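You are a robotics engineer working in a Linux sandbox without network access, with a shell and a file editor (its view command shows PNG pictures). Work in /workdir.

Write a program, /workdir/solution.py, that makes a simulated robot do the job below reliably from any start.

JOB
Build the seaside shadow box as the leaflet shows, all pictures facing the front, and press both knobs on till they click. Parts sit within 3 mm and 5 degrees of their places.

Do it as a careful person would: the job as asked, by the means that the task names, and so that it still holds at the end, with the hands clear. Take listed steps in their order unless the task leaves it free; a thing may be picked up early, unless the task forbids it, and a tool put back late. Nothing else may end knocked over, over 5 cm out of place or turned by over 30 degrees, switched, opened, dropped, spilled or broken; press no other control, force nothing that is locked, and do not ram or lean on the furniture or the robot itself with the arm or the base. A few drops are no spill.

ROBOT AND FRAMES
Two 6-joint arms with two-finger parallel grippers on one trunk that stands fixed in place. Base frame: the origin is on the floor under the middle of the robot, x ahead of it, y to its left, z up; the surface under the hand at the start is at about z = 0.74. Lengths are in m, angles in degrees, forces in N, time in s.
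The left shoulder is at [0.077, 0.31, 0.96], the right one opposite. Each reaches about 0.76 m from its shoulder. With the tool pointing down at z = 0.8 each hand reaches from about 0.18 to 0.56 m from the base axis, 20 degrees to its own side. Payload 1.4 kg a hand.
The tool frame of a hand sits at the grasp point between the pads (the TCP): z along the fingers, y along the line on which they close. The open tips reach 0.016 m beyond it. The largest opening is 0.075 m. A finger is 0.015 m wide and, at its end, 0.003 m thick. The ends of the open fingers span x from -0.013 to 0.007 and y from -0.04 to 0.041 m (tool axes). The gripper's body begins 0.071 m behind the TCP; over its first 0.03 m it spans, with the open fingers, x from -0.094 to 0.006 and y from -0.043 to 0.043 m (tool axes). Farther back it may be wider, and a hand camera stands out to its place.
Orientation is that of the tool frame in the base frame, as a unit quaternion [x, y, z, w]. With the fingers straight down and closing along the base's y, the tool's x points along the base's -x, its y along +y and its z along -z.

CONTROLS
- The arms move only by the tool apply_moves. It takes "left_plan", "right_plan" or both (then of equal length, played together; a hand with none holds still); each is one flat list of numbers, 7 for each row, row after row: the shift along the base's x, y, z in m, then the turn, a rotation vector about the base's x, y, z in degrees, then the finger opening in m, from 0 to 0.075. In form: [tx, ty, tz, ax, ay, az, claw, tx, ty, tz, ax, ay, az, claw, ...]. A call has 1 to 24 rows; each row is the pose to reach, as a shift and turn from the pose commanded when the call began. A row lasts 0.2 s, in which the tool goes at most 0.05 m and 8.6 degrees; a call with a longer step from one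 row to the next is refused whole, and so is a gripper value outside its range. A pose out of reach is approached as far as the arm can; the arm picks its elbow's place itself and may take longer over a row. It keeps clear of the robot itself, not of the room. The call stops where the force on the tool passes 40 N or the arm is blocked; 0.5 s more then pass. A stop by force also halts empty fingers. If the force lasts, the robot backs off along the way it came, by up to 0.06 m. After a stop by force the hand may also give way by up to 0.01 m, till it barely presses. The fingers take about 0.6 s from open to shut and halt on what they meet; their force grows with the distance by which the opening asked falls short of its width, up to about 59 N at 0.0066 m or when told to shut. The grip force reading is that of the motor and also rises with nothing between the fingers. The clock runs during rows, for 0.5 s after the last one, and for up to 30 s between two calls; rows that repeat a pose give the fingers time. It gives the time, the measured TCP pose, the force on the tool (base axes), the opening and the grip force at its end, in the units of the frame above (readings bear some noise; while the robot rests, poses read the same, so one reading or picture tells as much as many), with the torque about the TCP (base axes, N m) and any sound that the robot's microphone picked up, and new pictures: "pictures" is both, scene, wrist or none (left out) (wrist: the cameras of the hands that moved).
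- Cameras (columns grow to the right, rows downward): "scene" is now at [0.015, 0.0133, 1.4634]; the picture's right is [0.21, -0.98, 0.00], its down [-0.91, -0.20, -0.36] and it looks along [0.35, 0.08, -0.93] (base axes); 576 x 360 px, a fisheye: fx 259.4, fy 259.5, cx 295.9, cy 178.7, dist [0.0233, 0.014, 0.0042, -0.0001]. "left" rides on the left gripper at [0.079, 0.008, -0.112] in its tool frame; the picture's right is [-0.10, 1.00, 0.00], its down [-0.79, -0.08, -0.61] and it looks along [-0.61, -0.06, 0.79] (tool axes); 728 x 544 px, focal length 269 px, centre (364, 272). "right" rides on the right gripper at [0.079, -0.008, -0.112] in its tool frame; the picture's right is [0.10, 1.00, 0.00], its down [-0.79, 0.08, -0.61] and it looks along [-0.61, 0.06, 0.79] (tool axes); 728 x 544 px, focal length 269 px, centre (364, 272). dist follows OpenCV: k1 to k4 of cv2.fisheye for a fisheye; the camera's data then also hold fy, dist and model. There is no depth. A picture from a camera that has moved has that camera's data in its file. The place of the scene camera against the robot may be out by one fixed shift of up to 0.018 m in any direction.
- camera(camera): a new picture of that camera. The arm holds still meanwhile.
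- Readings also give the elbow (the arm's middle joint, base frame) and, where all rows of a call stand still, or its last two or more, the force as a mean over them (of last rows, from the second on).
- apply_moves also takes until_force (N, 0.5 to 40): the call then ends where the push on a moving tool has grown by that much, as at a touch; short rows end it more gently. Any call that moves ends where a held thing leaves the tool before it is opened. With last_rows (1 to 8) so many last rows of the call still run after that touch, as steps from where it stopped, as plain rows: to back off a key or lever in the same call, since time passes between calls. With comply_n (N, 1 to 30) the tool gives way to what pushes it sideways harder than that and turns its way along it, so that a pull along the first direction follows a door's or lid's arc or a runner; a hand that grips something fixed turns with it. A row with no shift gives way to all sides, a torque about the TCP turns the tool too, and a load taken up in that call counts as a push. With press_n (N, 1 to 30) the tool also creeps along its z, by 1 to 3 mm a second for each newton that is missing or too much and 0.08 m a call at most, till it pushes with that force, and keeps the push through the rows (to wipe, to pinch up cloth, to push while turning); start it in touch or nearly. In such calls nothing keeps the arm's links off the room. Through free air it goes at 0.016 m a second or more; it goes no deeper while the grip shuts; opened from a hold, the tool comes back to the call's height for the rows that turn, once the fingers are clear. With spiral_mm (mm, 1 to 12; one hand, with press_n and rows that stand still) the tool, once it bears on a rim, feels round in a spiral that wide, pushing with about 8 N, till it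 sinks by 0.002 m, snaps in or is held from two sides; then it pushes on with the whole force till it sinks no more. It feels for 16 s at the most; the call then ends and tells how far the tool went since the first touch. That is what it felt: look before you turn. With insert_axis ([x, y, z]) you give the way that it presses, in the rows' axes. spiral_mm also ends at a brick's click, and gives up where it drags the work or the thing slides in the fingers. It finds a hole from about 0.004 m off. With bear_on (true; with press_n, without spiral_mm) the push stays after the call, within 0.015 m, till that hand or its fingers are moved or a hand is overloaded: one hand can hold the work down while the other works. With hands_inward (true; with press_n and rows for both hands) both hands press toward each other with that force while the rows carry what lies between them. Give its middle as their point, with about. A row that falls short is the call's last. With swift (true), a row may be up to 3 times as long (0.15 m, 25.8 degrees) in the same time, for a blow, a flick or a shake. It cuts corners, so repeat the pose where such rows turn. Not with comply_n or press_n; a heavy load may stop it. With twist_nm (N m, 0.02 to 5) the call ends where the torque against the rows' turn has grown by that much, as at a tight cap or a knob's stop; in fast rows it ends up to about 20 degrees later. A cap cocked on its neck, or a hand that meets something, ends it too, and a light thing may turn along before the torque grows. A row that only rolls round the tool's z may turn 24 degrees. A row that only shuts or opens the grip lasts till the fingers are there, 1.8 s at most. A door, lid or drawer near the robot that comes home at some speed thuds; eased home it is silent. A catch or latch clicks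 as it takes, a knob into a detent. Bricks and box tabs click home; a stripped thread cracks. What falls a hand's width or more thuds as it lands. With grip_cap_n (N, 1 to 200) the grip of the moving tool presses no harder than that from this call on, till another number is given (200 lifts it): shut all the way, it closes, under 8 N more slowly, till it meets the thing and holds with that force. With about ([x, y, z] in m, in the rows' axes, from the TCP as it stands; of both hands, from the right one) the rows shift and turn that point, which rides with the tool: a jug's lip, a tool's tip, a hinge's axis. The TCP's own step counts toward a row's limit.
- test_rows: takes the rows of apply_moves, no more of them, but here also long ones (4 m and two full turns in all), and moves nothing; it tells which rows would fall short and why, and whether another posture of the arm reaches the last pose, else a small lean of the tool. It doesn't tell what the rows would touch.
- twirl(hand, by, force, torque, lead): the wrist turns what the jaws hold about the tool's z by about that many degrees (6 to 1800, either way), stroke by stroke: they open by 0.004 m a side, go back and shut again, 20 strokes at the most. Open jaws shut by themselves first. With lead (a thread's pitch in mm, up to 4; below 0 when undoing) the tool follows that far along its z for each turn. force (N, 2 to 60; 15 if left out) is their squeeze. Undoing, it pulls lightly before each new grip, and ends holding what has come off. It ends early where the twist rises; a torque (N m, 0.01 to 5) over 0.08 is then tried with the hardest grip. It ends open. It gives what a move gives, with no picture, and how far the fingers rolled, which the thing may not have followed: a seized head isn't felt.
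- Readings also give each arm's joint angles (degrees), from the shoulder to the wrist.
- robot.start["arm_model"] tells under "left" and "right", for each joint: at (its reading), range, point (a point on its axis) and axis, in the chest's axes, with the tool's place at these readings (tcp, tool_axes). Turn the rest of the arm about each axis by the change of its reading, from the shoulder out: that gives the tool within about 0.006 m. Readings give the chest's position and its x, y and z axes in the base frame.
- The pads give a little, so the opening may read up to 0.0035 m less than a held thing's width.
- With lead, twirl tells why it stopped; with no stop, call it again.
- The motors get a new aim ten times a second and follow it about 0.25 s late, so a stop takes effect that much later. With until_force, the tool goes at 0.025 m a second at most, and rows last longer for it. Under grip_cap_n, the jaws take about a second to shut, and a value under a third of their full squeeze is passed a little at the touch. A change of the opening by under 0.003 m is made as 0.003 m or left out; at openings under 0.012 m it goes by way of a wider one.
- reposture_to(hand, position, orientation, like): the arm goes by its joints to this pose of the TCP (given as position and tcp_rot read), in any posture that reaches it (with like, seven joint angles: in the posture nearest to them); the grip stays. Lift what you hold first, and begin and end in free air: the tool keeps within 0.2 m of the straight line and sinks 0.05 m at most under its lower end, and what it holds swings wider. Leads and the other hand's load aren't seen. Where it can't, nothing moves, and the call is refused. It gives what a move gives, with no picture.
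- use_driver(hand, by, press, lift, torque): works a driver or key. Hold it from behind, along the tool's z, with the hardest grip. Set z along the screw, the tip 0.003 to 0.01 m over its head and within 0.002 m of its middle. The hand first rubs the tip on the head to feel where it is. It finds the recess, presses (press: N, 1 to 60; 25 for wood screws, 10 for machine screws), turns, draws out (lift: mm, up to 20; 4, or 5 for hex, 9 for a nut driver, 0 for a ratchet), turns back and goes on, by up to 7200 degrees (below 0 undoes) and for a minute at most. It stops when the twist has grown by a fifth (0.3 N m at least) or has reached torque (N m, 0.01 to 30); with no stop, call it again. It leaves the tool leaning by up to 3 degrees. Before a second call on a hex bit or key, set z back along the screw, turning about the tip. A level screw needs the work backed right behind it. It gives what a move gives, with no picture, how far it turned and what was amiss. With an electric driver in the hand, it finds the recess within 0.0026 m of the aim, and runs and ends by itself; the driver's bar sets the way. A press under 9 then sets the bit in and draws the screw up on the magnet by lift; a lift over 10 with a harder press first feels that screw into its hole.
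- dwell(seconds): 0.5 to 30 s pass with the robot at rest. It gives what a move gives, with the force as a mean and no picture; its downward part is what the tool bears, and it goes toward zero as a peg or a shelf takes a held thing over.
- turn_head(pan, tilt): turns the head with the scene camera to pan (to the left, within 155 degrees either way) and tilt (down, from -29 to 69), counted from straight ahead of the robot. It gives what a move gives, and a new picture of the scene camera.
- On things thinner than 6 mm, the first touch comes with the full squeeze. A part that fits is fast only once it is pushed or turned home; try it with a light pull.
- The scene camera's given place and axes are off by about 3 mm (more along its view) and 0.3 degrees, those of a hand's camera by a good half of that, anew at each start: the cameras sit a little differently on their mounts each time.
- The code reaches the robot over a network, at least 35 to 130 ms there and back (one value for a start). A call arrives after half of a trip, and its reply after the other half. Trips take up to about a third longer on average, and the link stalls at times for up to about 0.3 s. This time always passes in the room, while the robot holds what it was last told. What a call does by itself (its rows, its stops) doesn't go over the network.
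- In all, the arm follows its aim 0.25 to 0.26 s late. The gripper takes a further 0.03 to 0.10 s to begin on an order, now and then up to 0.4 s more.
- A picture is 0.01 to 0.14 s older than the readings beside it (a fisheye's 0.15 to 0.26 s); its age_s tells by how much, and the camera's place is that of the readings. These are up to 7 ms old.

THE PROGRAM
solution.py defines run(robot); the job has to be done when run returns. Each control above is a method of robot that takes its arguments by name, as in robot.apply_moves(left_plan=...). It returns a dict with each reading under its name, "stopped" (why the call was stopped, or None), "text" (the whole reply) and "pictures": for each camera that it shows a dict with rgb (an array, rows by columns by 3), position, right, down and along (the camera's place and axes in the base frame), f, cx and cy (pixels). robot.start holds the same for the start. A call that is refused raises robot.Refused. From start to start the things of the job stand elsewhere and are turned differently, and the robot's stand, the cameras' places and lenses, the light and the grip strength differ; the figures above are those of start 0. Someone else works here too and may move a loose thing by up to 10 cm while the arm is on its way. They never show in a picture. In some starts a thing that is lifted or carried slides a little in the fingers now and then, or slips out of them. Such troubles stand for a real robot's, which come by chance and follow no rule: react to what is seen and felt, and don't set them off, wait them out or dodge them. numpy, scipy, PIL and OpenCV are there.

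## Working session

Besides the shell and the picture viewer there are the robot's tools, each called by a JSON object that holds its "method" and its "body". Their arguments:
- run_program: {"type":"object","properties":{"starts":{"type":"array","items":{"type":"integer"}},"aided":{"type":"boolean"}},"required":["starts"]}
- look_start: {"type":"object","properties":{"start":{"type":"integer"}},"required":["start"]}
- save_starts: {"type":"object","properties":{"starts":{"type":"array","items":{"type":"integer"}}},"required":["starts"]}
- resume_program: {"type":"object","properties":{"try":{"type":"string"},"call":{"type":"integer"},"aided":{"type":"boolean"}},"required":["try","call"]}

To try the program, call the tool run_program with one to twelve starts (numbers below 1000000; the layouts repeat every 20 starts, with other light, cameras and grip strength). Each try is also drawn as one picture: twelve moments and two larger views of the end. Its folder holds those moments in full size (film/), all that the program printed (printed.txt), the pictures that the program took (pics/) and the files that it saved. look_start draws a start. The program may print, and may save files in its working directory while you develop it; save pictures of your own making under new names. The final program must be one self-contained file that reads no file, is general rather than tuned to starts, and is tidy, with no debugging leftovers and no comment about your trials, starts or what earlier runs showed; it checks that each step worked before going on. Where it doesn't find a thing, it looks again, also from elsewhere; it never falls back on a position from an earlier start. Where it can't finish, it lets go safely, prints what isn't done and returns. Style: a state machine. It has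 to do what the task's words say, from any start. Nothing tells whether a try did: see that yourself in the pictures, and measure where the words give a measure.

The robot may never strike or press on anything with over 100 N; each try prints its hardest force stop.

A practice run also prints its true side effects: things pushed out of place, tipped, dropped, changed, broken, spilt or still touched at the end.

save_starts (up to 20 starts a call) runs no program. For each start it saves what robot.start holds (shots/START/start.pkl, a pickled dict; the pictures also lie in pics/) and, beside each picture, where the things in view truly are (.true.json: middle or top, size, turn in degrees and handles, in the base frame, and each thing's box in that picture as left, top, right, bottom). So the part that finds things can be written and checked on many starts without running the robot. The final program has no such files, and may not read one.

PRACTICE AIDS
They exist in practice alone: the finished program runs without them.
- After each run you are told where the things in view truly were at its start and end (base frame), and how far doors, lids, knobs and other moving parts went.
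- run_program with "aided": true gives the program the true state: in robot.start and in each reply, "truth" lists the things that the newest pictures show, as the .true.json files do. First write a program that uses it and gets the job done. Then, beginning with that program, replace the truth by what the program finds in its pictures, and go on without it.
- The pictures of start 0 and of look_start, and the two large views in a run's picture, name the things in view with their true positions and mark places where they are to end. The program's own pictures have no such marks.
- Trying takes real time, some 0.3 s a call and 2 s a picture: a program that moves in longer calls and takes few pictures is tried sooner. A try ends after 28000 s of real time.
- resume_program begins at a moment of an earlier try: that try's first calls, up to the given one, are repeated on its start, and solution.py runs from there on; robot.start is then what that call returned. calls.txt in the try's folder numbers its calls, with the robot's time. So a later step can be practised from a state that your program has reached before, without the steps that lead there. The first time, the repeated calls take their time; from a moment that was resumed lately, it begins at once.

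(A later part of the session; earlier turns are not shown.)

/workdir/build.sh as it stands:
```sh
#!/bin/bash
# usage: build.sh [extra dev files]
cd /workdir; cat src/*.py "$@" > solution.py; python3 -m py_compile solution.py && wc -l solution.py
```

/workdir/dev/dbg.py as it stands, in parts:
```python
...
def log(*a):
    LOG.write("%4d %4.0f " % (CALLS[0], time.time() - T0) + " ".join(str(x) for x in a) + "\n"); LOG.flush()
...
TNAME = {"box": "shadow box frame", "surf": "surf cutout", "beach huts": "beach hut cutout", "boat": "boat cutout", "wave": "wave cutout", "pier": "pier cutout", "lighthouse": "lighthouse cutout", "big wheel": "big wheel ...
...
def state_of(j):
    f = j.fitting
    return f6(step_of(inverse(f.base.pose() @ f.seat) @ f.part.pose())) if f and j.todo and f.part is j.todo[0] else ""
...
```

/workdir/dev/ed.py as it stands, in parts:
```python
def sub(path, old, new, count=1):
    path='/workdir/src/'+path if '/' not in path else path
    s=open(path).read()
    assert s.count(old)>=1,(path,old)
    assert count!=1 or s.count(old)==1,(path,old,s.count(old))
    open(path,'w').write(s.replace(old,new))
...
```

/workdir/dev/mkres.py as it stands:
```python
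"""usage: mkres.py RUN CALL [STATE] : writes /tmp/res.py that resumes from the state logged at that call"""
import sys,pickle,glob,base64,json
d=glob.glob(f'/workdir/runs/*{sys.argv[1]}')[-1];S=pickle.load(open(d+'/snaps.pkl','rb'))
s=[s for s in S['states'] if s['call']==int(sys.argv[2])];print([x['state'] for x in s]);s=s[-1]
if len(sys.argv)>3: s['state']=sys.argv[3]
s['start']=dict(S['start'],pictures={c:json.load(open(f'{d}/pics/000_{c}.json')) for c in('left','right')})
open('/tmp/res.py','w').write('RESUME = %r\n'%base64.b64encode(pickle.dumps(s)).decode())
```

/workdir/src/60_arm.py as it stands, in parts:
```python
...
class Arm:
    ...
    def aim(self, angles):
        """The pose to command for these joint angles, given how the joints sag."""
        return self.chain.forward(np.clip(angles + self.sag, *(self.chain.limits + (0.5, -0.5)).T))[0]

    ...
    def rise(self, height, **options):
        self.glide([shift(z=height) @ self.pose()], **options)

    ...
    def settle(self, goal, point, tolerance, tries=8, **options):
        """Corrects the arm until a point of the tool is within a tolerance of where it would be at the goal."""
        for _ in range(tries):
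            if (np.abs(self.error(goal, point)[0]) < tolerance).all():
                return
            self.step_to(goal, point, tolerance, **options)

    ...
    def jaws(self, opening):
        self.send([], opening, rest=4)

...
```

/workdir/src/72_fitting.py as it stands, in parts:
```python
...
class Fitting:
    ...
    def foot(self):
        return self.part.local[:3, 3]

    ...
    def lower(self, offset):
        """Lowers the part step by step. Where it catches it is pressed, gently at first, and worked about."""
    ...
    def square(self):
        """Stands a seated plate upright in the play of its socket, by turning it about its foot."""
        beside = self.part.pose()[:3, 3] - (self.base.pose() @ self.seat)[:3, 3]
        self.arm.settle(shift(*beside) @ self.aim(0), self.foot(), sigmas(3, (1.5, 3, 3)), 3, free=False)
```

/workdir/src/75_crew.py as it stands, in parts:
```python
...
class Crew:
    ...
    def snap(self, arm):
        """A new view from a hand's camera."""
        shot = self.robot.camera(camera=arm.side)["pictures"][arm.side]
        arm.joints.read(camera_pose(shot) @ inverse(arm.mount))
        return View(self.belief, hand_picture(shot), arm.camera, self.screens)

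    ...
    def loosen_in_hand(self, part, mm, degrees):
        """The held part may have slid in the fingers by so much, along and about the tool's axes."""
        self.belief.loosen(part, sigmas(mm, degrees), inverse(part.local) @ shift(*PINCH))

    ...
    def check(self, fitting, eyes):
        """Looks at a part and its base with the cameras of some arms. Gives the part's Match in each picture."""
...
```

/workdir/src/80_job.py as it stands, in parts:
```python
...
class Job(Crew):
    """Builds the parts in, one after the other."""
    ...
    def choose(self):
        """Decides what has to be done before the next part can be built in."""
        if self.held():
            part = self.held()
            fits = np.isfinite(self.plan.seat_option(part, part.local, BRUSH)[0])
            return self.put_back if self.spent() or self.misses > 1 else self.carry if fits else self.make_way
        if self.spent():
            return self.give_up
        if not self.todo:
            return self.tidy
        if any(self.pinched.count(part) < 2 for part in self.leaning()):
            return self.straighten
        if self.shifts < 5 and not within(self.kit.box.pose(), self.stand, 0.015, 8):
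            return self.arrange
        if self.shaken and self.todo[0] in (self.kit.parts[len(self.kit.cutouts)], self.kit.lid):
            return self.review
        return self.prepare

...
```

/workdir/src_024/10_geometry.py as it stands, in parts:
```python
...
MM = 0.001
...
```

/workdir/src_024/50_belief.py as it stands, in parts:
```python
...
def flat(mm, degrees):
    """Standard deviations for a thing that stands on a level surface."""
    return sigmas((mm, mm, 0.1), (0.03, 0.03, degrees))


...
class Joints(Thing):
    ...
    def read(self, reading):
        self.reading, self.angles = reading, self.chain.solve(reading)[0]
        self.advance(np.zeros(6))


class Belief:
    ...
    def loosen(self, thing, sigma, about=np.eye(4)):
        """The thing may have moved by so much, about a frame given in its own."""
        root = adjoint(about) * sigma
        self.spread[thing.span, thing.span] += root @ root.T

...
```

```bash
cd /workdir && sed -n 285,312p runs/024_start13/log.txt | cut -c1-200; python3 dev/mkres.py 024_start13 227; cat > /tmp/exp1.py <<'EOF'

def experiment(self):
    fitting = self.fitting; arm, part = fitting.arm, fitting.part
    held = part.local.copy()
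    rng = np.random.default_rng(1)
    def truth(tag):
        self.snap(arm)
        t = [t for t in TRUTH["now"] if t["name"] == TNAME[part.name]]
        return "%s %s" % (tag, t[0]["tilt"] if t else "?")
    for k in range(66):
        method = k % 3
        fitting.square()
        out = []
        w0 = arm.width
        if method == 1:
            arm.jaws(0.0072); out.append("w%.1f" % (arm.width * 1000))
        if method == 2:
            arm.jaws(0.0062); out.append("w%.1f" % (arm.width * 1000))
        if method: out.append(truth("cage"))
        arm.jaws(0.022)
        out.append(truth("open"))
        log("EXP", method, "w0 %.1f" % (w0 * 1000), *out, state_of(self))
        arm.jaws(0.0)
        arm.rise(0.004, pace=0.004)
        arm.settle(fitting.aim(0.004, rng.normal(0, 0.4, 2)), fitting.foot(), part.tolerance, 1, free=False)
        fitting.lower((0, 0))
        if k % 6 == 5:
            self.belief.loosen(fitting.base, flat(1, 0.5)); self.loosen_in_hand(part, (0.5, 0.1, 0.5), (0.7, 1.5, 0.2))
            self.check(fitting, self.eyes)
    raise KeyboardInterrupt
Job.release = experiment
EOF
./build.sh dev/dbg.py /tmp/res.py /tmp/exp1.py
```

```text
 210  587 STATE insert lighthouse in hand (-0.9 0.0 -0.4)(0.5 -0.3 -0.0) eyes 2
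 211  588   settle 1 (-4.0 0.6 -3.6)(0.6 -0.0 0.1) -> (0.5 -0.5 0.6)(-0.3 -0.2 0.0)
 212  596   glide (-1.1 -0.5 -2.2)(-0.3 0.4 -0.1) w3.2 F(0.1 -0.2 1.1) T(0.05 0.03 -0.02)
 213  597   settle 1 (-1.5 -0.9 -3.2)(-0.3 0.4 -0.1) -> (0.1 0.9 1.0)(-0.0 -0.3 0.2)
 214  598   look#63R box  500:0.99:0.99 d0.2 (0.1 -0.0 0.1)(-0.0 -0.0 0.0) err(2 2 0) y0.2 t0/0 
 214  598     spot lighthouse 171:0.99 d1.1 (0.3 0.5 -0.3)(0.3 0.0 -0.0) err(2 1 -0) y0.0 t0/1 => (0.1 -0.4 12.3)(0.3 0.3 -0.2)
 215  599   look#64L box  500:0.88:0.84 d1.6 (0.8 0.0 0.6)(-0.0 -0.2 -0.0) err(2 2 0) y0.2 t0/0 
 215  599     spot lighthouse 118:0.92 d1.1 (-0.2 0.5 -0.1)(0.6 0.2 0.0) err(2 1 -1) y0.1 t1/1 => (0.7 0.1 11.8)(0.9 0.7 -0.1)
 220  606   settle 5 (-0.7 -0.1 0.8)(-0.9 -0.7 0.1) -> (0.0 -0.1 0.2)(-0.4 -0.2 -0.3)
 221  607    down (0.0 -0.1 6.1)(0.2 0.6 0.3) F(-1.9 1.7 -0.1) T(0.00 -0.05 0.00)
 222  613    push (2, 0.6) (-0.0 -0.7 0.2)(-0.3 0.2 -0.3) F(0.6 -1.4 0.4) T(0.01 -0.02 0.00)
 223  614    down (0.1 -0.1 -0.3)(-0.1 0.2 0.1) F(-1.6 1.9 2.4) T(-0.01 0.03 0.02)
 224  617    push (3, 0.0) (0.9 -0.9 -0.5)(-0.2 0.1 -0.1) F(1.1 -1.3 4.2) T(-0.02 0.01 0.03)
 225  620    relax (0.6 -0.8 0.3)(-0.2 0.2 -0.1) F(0.1 2.0 -0.6) T(-0.02 0.00 0.01)
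 225  620   lowered (0, 0) h0.3
 226  621   look#65R box  500:0.98:0.99 d1.2 (0.1 0.2 0.0)(-0.0 -0.0 0.0) err(3 2 0) y0.3 t0/0 
 226  621     spot lighthouse 126:1.00 d1.0 (-0.0 0.5 0.3)(0.2 -0.1 0.0) err(2 2 0) y0.1 t0/0 => (0.5 -0.6 0.6)(0.1 0.1 -0.1)
 227  622   look#66L box  500:0.86:0.84 d1.4 (0.2 -0.3 0.4)(-0.0 -0.1 0.0) err(2 2 0) y0.3 t0/0 
 227  622     spot lighthouse 114:0.83 d1.2 (-0.1 0.2 0.0)(0.3 0.1 0.0) err(3 1 -0) y0.2 t1/0 => (1.4 0.4 0.1)(0.4 0.2 -0.1)
 227  622 STATE release lighthouse 
 227  622   settle 0 (0.0 0.0 0.0)(-0.4 -0.2 0.1) -> (0.0 0.0 0.0)(-0.4 -0.2 0.1)
 228  626   jaws 16.0 (0.8 -0.2 -0.4)(-0.0 0.0 0.0) F(-1.6 1.9 -0.2) T(0.00 -0.02 0.00)
 229  629   glide (0.4 -0.2 1.8)(0.2 0.0 0.2) w16.0 F(-1.6 2.0 -1.4) T(-0.01 0.00 0.01)
 229  629 STATE inspect lighthouse 
 230  630   look#67R box  500:0.98:0.98 d1.2 (0.3 0.7 -0.0)(0.0 -0.0 -0.1) err(3 2 0) y0.2 t0/0 
 230  631     spot lighthouse 248:1.00 d1.3 (0.0 0.1 -0.1)(0.2 0.5 0.0) err(3 2 -0) y0.2 t1/0 => (0.0 0.1 -0.0)(0.2 0.5 0.0)
 231  632   look#68L box  500:0.83:0.90 d1.7 (-1.4 -0.8 0.5)(-0.1 0.0 -0.0) err(3 2 0) y0.2 t0/0 
 231  632     spot lighthouse 110:0.91 d0.9 (0.0 -0.1 -0.2)(-0.1 -0.2 0.0) err(3 2 -1) y0.3 t0/0 => (0.1 0.0 -0.1)(0.1 0.3 0.1)
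['release']
2816 solution.py
```

{"method": "resume_program", "body": {"try": "024_start13", "call": 227, "aided": true}}

```text
start 13: the program ran to its end; ended at 1469 s after 707 calls; force stops 0; side effects: sb light is still touched; picture: runs/025_start13/film.png
truly, at the start (base frame, m): shadow box frame middle [0.45, 0.073, 0.8], turned -158.0 degrees; surf cutout middle [0.321, 0.386, 0.76], turned -87.0 degrees; beach hut cutout middle [0.328, 0.239, 0.77], turned -87.0 degrees; boat cutout middle [0.383, 0.242, 0.778], turned -87.0 degrees; wave cutout middle [0.376, 0.389, 0.765], turned -87.0 degrees; pier cutout middle [0.436, 0.404, 0.778], turned -87.0 degrees; lighthouse cutout middle [0.444, 0.235, 0.791], turned -87.0 degrees; big wheel cutout middle [0.44, 0.314, 0.791], turned -87.0 degrees; striped side panel middle [0.511, 0.399, 0.792], turned -87.0 degrees; striped side panel middle [0.517, 0.267, 0.792], turned -87.0 degrees; sky panel middle [0.517, -0.189, 0.792], turned -91.0 degrees; clear pane middle [0.462, -0.189, 0.792], turned -91.0 degrees; top frame middle [0.298, -0.149, 0.765], turned 84.0 degrees; corner knob middle [0.316, -0.322, 0.756], turned -91.0 degrees; corner knob middle [0.41, -0.307, 0.756], turned -78.0 degrees; panel board middle [0.402, -0.218, 0.75], turned -91.0 degrees
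truly, at the end (base frame, m): shadow box frame middle [0.318, 0.05, 0.8], turned -91.0 degrees; surf cutout middle [0.282, 0.051, 0.766], turned -91.0 degrees; beach hut cutout middle [0.302, 0.086, 0.776], turned -91.0 degrees; boat cutout middle [0.3, 0.013, 0.784], turned -91.0 degrees; wave cutout middle [0.319, 0.05, 0.771], turned -91.0 degrees; pier cutout middle [0.337, 0.082, 0.784], turned -91.0 degrees; lighthouse cutout middle [0.339, 0.002, 0.797], turned -91.0 degrees; big wheel cutout middle [0.44, 0.314, 0.791], turned -87.0 degrees; striped side panel middle [0.511, 0.399, 0.792], turned -87.0 degrees; striped side panel middle [0.517, 0.267, 0.792], turned -87.0 degrees; sky panel middle [0.517, -0.189, 0.792], turned -91.0 degrees; clear pane middle [0.462, -0.189, 0.792], turned -91.0 degrees; top frame middle [0.298, -0.149, 0.765], turned 84.0 degrees; corner knob middle [0.41, -0.307, 0.756], turned -78.0 degrees; panel board middle [0.402, -0.218, 0.75], turned -91.0 degrees; cutout board middle [0.429, 0.329, 0.75], turned -87.0 degrees
left: 9 real 2491 s
```

```bash
cd /workdir; grep EXP runs/025_start13/log.txt | cut -c11-120 | sort -s -k2,2
```

```text
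EXP 0 w0 3.2 open 3 (1.6 0.4 0.3)(0.5 0.2 -0.1)
EXP 0 w0 3.2 open 0 (2.9 0.5 1.3)(-0.1 0.0 0.0)
EXP 0 w0 3.2 open 0 (1.2 0.7 1.2)(0.5 1.3 -0.2)
EXP 0 w0 3.2 open 0 (1.9 0.2 2.4)(0.2 0.2 -0.3)
EXP 0 w0 3.2 open 4 (1.9 0.7 1.1)(0.3 0.3 -0.1)
EXP 0 w0 3.2 open 0 (2.3 1.1 1.9)(0.2 -0.1 0.3)
EXP 0 w0 3.0 open 0 (1.3 0.9 1.0)(0.4 0.5 -0.3)
EXP 0 w0 3.0 open 0 (1.4 1.0 1.6)(0.1 0.2 0.1)
EXP 0 w0 3.0 open 4 (1.4 0.5 1.1)(0.2 0.7 0.1)
EXP 0 w0 3.0 open 0 (1.4 0.5 1.5)(0.0 0.0 -0.3)
EXP 0 w0 3.0 open 0 (1.4 0.8 0.5)(-0.1 0.5 0.3)
EXP 0 w0 3.0 open 1 (3.4 0.8 -0.3)(0.1 -0.2 0.1)
EXP 0 w0 3.0 open 2 (1.3 0.7 0.4)(-0.2 1.4 -0.1)
EXP 0 w0 3.0 open 0 (1.5 1.1 1.0)(0.1 -0.0 0.7)
EXP 0 w0 3.0 open 0 (1.1 0.6 0.8)(-0.2 0.4 -0.1)
EXP 0 w0 3.0 open 0 (0.7 0.1 1.7)(-0.0 0.2 -0.1)
EXP 0 w0 3.0 open 5 (-0.6 0.5 1.3)(-0.2 0.1 0.1)
EXP 0 w0 3.2 open 0 (-2.4 0.6 1.8)(-0.0 0.7 0.0)
EXP 0 w0 3.2 open 0 (-5.1 0.0 1.5)(-0.3 0.8 0.2)
EXP 0 w0 3.2 open 0 (-3.6 1.4 3.8)(0.1 0.7 0.1)
EXP 0 w0 3.4 open 0 (-4.5 0.2 2.3)(-0.2 1.2 0.1)
EXP 0 w0 3.2 open 0 (-3.0 0.4 2.2)(-0.2 0.6 0.1)
EXP 1 w0 3.2 w8.2 cage 0 open 0 (1.2 -0.7 0.9)(-0.2 0.3 -0.2)
EXP 1 w0 3.2 w8.2 cage 0 open 0 (3.1 0.5 2.1)(-0.0 0.1 0.0)
EXP 1 w0 2.8 w8.0 cage 2 open 2 (1.6 0.7 2.5)(0.4 0.1 -0.3)
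EXP 1 w0 3.2 w6.2 cage 0 open 0 (1.6 0.7 2.4)(0.2 0.1 -0.2)
EXP 1 w0 3.2 w6.2 cage 2 open 2 (1.9 0.6 1.7)(0.3 0.3 0.1)
EXP 1 w0 3.0 w8.0 cage 0 open 0 (2.2 0.5 2.3)(-0.0 -0.1 -0.4)
EXP 1 w0 3.0 w8.0 cage 2 open 2 (1.3 0.9 1.4)(0.3 0.1 -0.4)
EXP 1 w0 3.0 w8.0 cage 0 open 0 (2.2 1.0 1.6)(0.1 0.1 0.2)
EXP 1 w0 3.0 w8.0 cage 0 open 0 (1.7 0.7 1.0)(0.1 0.2 -0.3)
EXP 1 w0 3.0 w8.0 cage 0 open 0 (1.2 0.6 1.5)(0.2 0.0 0.2)
EXP 1 w0 3.0 w8.0 cage 2 open 3 (3.6 0.6 -0.3)(0.2 -0.3 -0.4)
EXP 1 w0 3.0 w8.0 cage 0 open 0 (3.7 0.5 0.2)(-0.3 -0.0 -1.0)
EXP 1 w0 3.0 w8.0 cage 2 open 2 (2.6 -1.1 0.9)(-1.1 0.3 0.3)
EXP 1 w0 3.0 w8.0 cage 0 open 0 (1.8 0.9 1.1)(0.1 -0.1 0.3)
EXP 1 w0 3.0 w8.0 cage 0 open 0 (0.9 0.3 1.4)(0.0 0.2 0.2)
EXP 1 w0 3.0 w8.0 cage 2 open 3 (0.5 0.5 2.3)(-0.0 0.2 0.4)
EXP 1 w0 3.0 w8.0 cage 2 open 3 (-0.3 0.3 1.4)(-0.2 0.3 0.2)
EXP 1 w0 3.0 w8.0 cage 2 open 5 (-3.4 -0.2 1.8)(-0.4 1.0 0.2)
EXP 1 w0 3.2 w6.4 cage 0 open 0 (-5.3 -0.2 4.4)(-0.2 1.1 0.5)
EXP 1 w0 3.4 w6.8 cage 0 open 0 (-2.9 -0.1 3.8)(-0.1 0.7 0.1)
EXP 1 w0 3.2 w6.8 cage 0 open 0 (-2.7 -0.1 1.8)(-0.1 0.7 -0.0)
EXP 1 w0 3.2 w6.8 cage 0 open 0 (-2.6 0.4 2.3)(-0.2 0.6 0.1)
EXP 2 w0 3.2 w6.0 cage 1 open 0 (2.0 0.5 0.9)(-0.0 0.0 -0.6)
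EXP 2 w0 3.0 w6.0 cage 1 open 0 (3.4 -0.5 0.5)(0.1 -0.2 -0.3)
EXP 2 w0 3.2 w6.2 cage 0 open 0 (0.9 0.8 2.5)(0.2 0.2 -0.2)
EXP 2 w0 3.2 w6.2 cage 0 open 0 (2.0 0.7 2.5)(0.3 0.1 -0.2)
EXP 2 w0 3.0 w6.0 cage 0 open 0 (1.4 0.5 1.9)(0.2 0.2 -0.4)
EXP 2 w0 3.0 w6.0 cage 0 open 0 (2.7 0.1 2.3)(0.0 -0.0 -0.4)
EXP 2 w0 3.0 w6.0 cage 0 open 0 (1.8 0.8 1.4)(0.2 0.0 -0.1)
EXP 2 w0 3.0 w6.0 cage 0 open 0 (2.2 0.9 1.8)(0.0 -0.0 -0.5)
EXP 2 w0 3.0 w6.0 cage 0 open 0 (1.2 0.5 1.4)(0.0 0.2 -0.3)
EXP 2 w0 3.0 w6.0 cage 0 open 0 (2.1 0.4 0.6)(0.0 -0.1 -0.0)
EXP 2 w0 3.0 w6.0 cage 0 open 3 (3.0 0.6 -0.4)(0.1 -0.3 -0.2)
EXP 2 w0 3.0 w6.0 cage 2 open 2 (3.1 0.1 -0.1)(-0.5 0.1 -0.5)
EXP 2 w0 3.0 w6.0 cage 1 open 0 (2.2 0.6 0.7)(-0.1 -0.0 -0.3)
EXP 2 w0 3.0 w6.0 cage 0 open 0 (2.1 0.5 1.5)(0.0 -0.1 -0.2)
EXP 2 w0 3.0 w6.0 cage 0 open 0 (0.8 0.3 1.5)(-0.1 0.3 -0.0)
EXP 2 w0 2.8 w6.0 cage 0 open 0 (0.4 0.6 2.6)(0.1 0.2 0.3)
EXP 2 w0 3.2 w6.0 cage 0 open 3 (-2.4 0.2 1.7)(-0.1 0.6 0.2)
EXP 2 w0 3.2 w6.4 cage 0 open 3 (-4.1 0.2 1.7)(-0.3 0.9 0.1)
EXP 2 w0 3.2 w6.6 cage 0 open 0 (-3.1 0.6 4.0)(0.1 0.7 0.0)
EXP 2 w0 3.4 w6.8 cage 0 open 0 (-2.8 -0.2 3.9)(-0.1 0.7 0.1)
EXP 2 w0 3.2 w6.8 cage 0 open 0 (-3.2 0.2 2.0)(-0.2 0.7 0.0)
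EXP 2 w0 3.2 w6.8 cage 0 open 0 (-2.7 0.2 2.4)(-0.3 0.6 0.1)
```

```bash
cd /workdir && python3 - <<'EOF'
exec(open('/workdir/dev/ed.py').read())
sub('src/80_job.py','''            fitting.square()
''','''            fitting.square()
            arm.jaws(part.thickness + 2.2 * MM)
''')
sub('src/80_job.py','self.pinched.count(part) < 2 for','self.pinched.count(part) < 3 for')
EOF
./build.sh dev/dbg.py; cat dev/ms.py; timeout 500 python3 dev/ms.py 024_start17 pane 2>&1 | tail -30
```

```text
2785 solution.py
"""multi-start experiment on held-part spots"""
import sys
__name__='x'
exec(open('/workdir/dev/lk.py').read())
_d=open('/workdir/dev/dbg.py').read()
TRUTH={}
exec(_d[_d.index('TNAME'):_d.index('class Spy')])
for run in sys.argv[1].split(','):
    job,S=open_run(run)
    for n,s in enumerate(S['looks']):
        if list(s['shot'])[0]=='scene': continue
        if not any(x[0]=='spot' and x[1] in sys.argv[2].split(',') for x in s['steps']): continue
        v,main=get_view(job,S,n);TRUTH['now']=s['truth']
        part=[a[0] for f,a in main if f=='spot'][0]
        if part is not job.held() or v.camera is job.arms[part.side].camera: continue
        for f,a in main:
            if f!='spot': getattr(job,f)(v,*a)
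        st=job.belief.state();m=job.spot(v,part)
        print(run,n,part.name,'%.2f'%m.share,vs_truth(part),'| box',vs_truth(job.kit.box))
        if m.share<0.72:
            others=[t for t in job.kit.things() if t is not part]
            for dz in (-4,0,4,8,12):
                job.belief.restore(st);part.local=shift(z=dz*MM)@part.local
                m=v.study([part],others,0)[part];print('      ',dz,'%.2f'%m.share,vs_truth(part))
       4 0.50 err(3 -3 -2) y1.0 t1/6
       8 0.52 err(3 -2 -5) y1.2 t1/6
       12 0.38 err(3 -1 -10) y1.2 t0/6
024_start17 169 pane 0.60 err(3 -3 1) y0.2 t1/5 | box err(10 -8 -10) y-0.5 t0/6
       -4 0.45 err(3 -4 5) y0.4 t1/5
       0 0.60 err(3 -3 1) y0.2 t1/5
       4 0.52 err(4 -3 -2) y0.0 t1/5
       8 0.37 err(3 -2 -6) y0.2 t1/5
       12 0.37 err(4 -2 -10) y0.2 t1/5
024_start17 171 pane 0.82 err(4 -4 0) y0.1 t2/4 | box err(10 -8 -10) y-0.5 t0/6
024_start17 173 pane 0.78 err(5 -4 0) y0.3 t3/4 | box err(10 -8 -10) y-0.5 t0/6
024_start17 175 pane 0.81 err(5 -4 0) y0.3 t1/2 | box err(10 -8 -10) y-0.5 t0/6
024_start17 177 pane 0.93 err(5 -3 -0) y-0.0 t2/1 | box err(10 -8 -10) y-0.5 t0/6
024_start17 179 pane 0.97 err(6 -4 -0) y-0.5 t2/1 | box err(11 -9 -10) y-0.5 t0/6
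024_start17 181 pane 0.78 err(7 -4 -0) y-0.9 t2/4 | box err(11 -9 -10) y-0.5 t0/6
024_start17 183 pane 0.81 err(7 -4 0) y-1.3 t1/3 | box err(11 -9 -10) y-0.5 t0/6
024_start17 185 pane 0.97 err(6 -3 -1) y-0.4 t1/2 | box err(11 -9 -10) y-0.5 t0/5
024_start17 188 pane 0.84 err(7 -4 -1) y-0.5 t1/2 | box err(11 -9 -10) y-0.5 t0/5
024_start17 189 pane 0.96 err(6 -4 -0) y-0.6 t0/1 | box err(11 -9 -10) y-0.5 t0/5
024_start17 191 pane 0.96 err(6 -4 -2) y-0.8 t1/1 | box err(11 -9 -10) y-0.5 t0/5
024_start17 193 pane 0.79 err(6 -3 -1) y-0.9 t0/1 | box err(11 -9 -10) y-0.5 t0/5
024_start17 195 pane 0.99 err(7 -4 -2) y-0.4 t1/2 | box err(11 -10 -10) y-0.5 t0/5
024_start17 197 pane 0.94 err(6 -3 -1) y-1.0 t0/2 | box err(11 -10 -10) y-0.5 t0/5
024_start17 199 pane 0.97 err(7 -3 -0) y-0.5 t1/2 | box err(11 -10 -10) y-0.5 t0/5
024_start17 201 pane 0.90 err(6 -3 -1) y-0.6 t1/2 | box err(11 -10 -10) y-0.5 t0/5
024_start17 203 pane 0.85 err(6 -3 -1) y-0.5 t3/3 | box err(11 -10 -10) y-0.5 t0/5
024_start17 205 pane 0.90 err(7 -3 -1) y-0.8 t0/1 | box err(11 -10 -10) y-0.5 t0/5
024_start17 207 pane 0.95 err(7 -4 -1) y-0.7 t0/1 | box err(11 -10 -10) y-0.5 t0/5
024_start17 209 pane 0.83 err(6 -4 -1) y-0.8 t1/1 | box err(11 -10 -10) y-0.5 t0/5
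024_start17 211 pane 0.96 err(7 -4 -1) y-0.8 t0/1 | box err(11 -10 -10) y-1.5 t0/5
```

```bash
cd /workdir && timeout 500 python3 dev/ms.py 024_start17 pane 2>&1 | head -40; grep -n "pane" runs/024_start17/log.txt | head -24 | cut -c1-190
```

```text
024_start17 115 pane 0.77 err(4 -5 -0) y0.1 t2/1 | box err(4 -4 0) y0.4 t0/0
024_start17 116 pane 0.00 err(4 -6 12) y0.3 t0/0 | box err(4 -4 0) y0.4 t0/0
       -4 0.20 err(3 -7 16) y0.3 t0/0
       0 0.38 err(4 -6 12) y0.3 t0/0
       4 0.31 err(4 -5 8) y0.3 t0/0
       8 0.41 err(4 -4 4) y0.2 t0/0
       12 0.47 err(5 -4 0) y0.1 t0/0
024_start17 118 pane 0.83 err(4 -4 -0) y0.8 t1/0 | box err(4 -4 0) y0.5 t0/0
024_start17 120 pane 0.75 err(4 -4 1) y0.5 t0/0 | box err(4 -4 0) y0.5 t0/0
024_start17 122 pane 0.77 err(4 -4 1) y0.5 t0/0 | box err(4 -4 0) y0.5 t0/0
024_start17 124 pane 0.80 err(3 -3 0) y1.0 t1/0 | box err(4 -4 0) y0.5 t0/0
024_start17 126 pane 0.00 err(3 -3 11) y2.4 t2/7 | box err(4 -4 0) y0.5 t0/0
       -4 0.27 err(2 -4 15) y2.4 t2/7
       0 0.30 err(3 -3 11) y2.4 t2/7
       4 0.41 err(3 -4 7) y2.7 t2/7
       8 0.30 err(5 -2 3) y2.4 t2/7
       12 0.29 err(6 -2 -1) y2.4 t2/7
024_start17 128 pane 0.00 err(2 -1 11) y2.1 t2/7 | box err(4 -3 0) y0.1 t0/0
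       -4 0.22 err(1 -2 14) y2.1 t2/7
       0 0.36 err(2 -1 11) y2.1 t2/7
       4 0.37 err(3 -1 7) y2.1 t2/7
       8 0.23 err(4 -1 3) y2.1 t2/7
       12 0.39 err(4 -0 -1) y2.1 t2/7
024_start17 131 pane 0.00 err(3 2 10) y2.2 t2/8 | box err(9 9 0) y2.0 t0/0
       -4 0.18 err(2 2 14) y2.2 t2/8
       0 0.11 err(3 2 10) y2.2 t2/8
       4 0.27 err(4 2 6) y2.2 t2/8
       8 0.21 err(5 2 2) y2.2 t2/8
       12 0.32 err(6 3 -2) y2.2 t2/8
024_start17 134 pane 0.00 err(4 9 11) y4.2 t1/8 | box err(6 17 -1) y5.0 t0/1
       -4 0.20 err(3 9 15) y4.2 t1/8
       0 0.16 err(4 9 11) y4.2 t1/8
       4 0.20 err(5 9 7) y4.2 t1/8
       8 0.23 err(6 10 3) y4.2 t1/8
       12 0.26 err(7 10 -1) y4.2 t1/8
024_start17 137 pane 0.00 err(1 15 9) y7.4 t0/9 | box err(1 26 -2) y8.0 t0/1
       -4 0.11 err(0 15 13) y7.4 t0/9
       0 0.17 err(1 15 9) y7.4 t0/9
       4 0.13 err(2 16 5) y7.4 t0/9
       8 0.21 err(3 16 1) y7.4 t0/9
5:   3   14   seek panel board True (0.423 -0.410 0.740) -85 err(8 -12 -0) y-0.4 t0/0
13:   5   25   look#1R panel board  500:0.86:0.87 d12.7 (-8.1 -14.3 -2.4)(-1.8 -0.8 4.1) err(9 -8 -0) y-0.4 t0/0 
15:   7   27   look#2R panel board  500:0.86:0.88 d12.7 (-8.1 -14.3 -2.4)(-1.8 -0.9 4.1) err(9 -8 -0) y-0.4 t0/0 
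371: 297  909 STATE straighten left side panel 
372: 297  909 STATE straighten left side panel 
373: 297  909 STATE review left side panel 
384: 302  927 STATE pick left side panel x0 lean-15 yaw180
389: 308  940   look#83L cutout board  500:0.85:0.76 d1.7 (0.4 -0.3 -0.1)(-0.0 0.1 -0.0) err(3 -3 -1) y0.5 t0/0 BAD:left side panel 500:0.37
393: 313  950 STATE carry left side panel 
398: 319  977     spot left side panel 500:0.95 d8.9 (0.7 0.1 1.5)(0.3 -0.2 0.0) err(3 -3 -1) y0.4 t0/0 => (0.1 -0.2 131.9)(-0.2 -0.2 -0.2)
399: 319  977 STATE insert left side panel in hand (-0.9 -0.0 -1.5)(-0.3 0.1 0.0) eyes 2
404: 321  982     spot left side panel 500:0.98 d1.2 (-0.1 -0.1 0.1)(-0.1 -0.1 0.0) err(4 -4 -1) y0.5 t0/0 => (-0.3 -0.7 98.3)(0.1 0.1 -0.1)
406: 322  984     spot left side panel 500:0.87 d0.6 (-0.1 -0.1 0.0)(-0.1 0.0 0.1) err(3 -3 -1) y0.7 t0/0 => (-0.9 -0.6 98.1)(-0.1 0.1 0.1)
420: 336 1016     spot left side panel 500:0.98 d1.8 (0.2 -0.1 -0.0)(0.4 -0.1 -0.2) err(3 -4 -0) y0.5 t1/1 => (-0.5 0.3 0.7)(0.7 0.7 -0.2)
422: 337 1018     spot left side panel 129:0.76 d0.8 (0.0 0.1 0.0)(0.1 -0.0 0.0) err(3 -4 -1) y0.5 t1/1 => (-0.9 0.5 0.5)(0.6 0.8 -0.2)
423: 337 1018 STATE release left side panel 
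426: 339 1024 STATE inspect left side panel 
428: 340 1025     spot left side panel 500:1.00 d1.9 (0.3 0.1 -0.1)(0.6 -0.0 -0.2) err(4 -5 0) y0.4 t1/0 => (0.2 0.1 0.1)(0.6 -0.0 -0.2)
430: 341 1027     spot left side panel 377:0.78 d0.9 (-0.0 0.4 -0.1)(-0.1 0.1 0.1) err(4 -4 -0) y0.5 t0/0 => (0.3 0.3 0.0)(0.5 0.0 -0.1)
431: 341 1027 STATE pick right side panel x0 lean-30 yaw-0
440: 353 1052 STATE carry right side panel 
447: 360 1086     spot right side panel 500:0.92 d9.2 (-1.5 0.0 0.2)(-0.1 0.3 0.1) err(4 -4 -1) y0.4 t1/1 => (-0.8 -0.9 129.0)(-0.6 0.3 -0.2)
448: 360 1086 STATE insert right side panel in hand (-0.5 -0.0 1.5)(-0.0 -0.6 -0.0) eyes 2
453: 363 1093     spot right side panel 500:0.93 d1.3 (0.2 0.2 0.1)(0.0 0.1 -0.0) err(4 -4 -1) y0.6 t0/0 => (0.6 -0.2 94.9)(-0.2 -0.3 -0.1)
```

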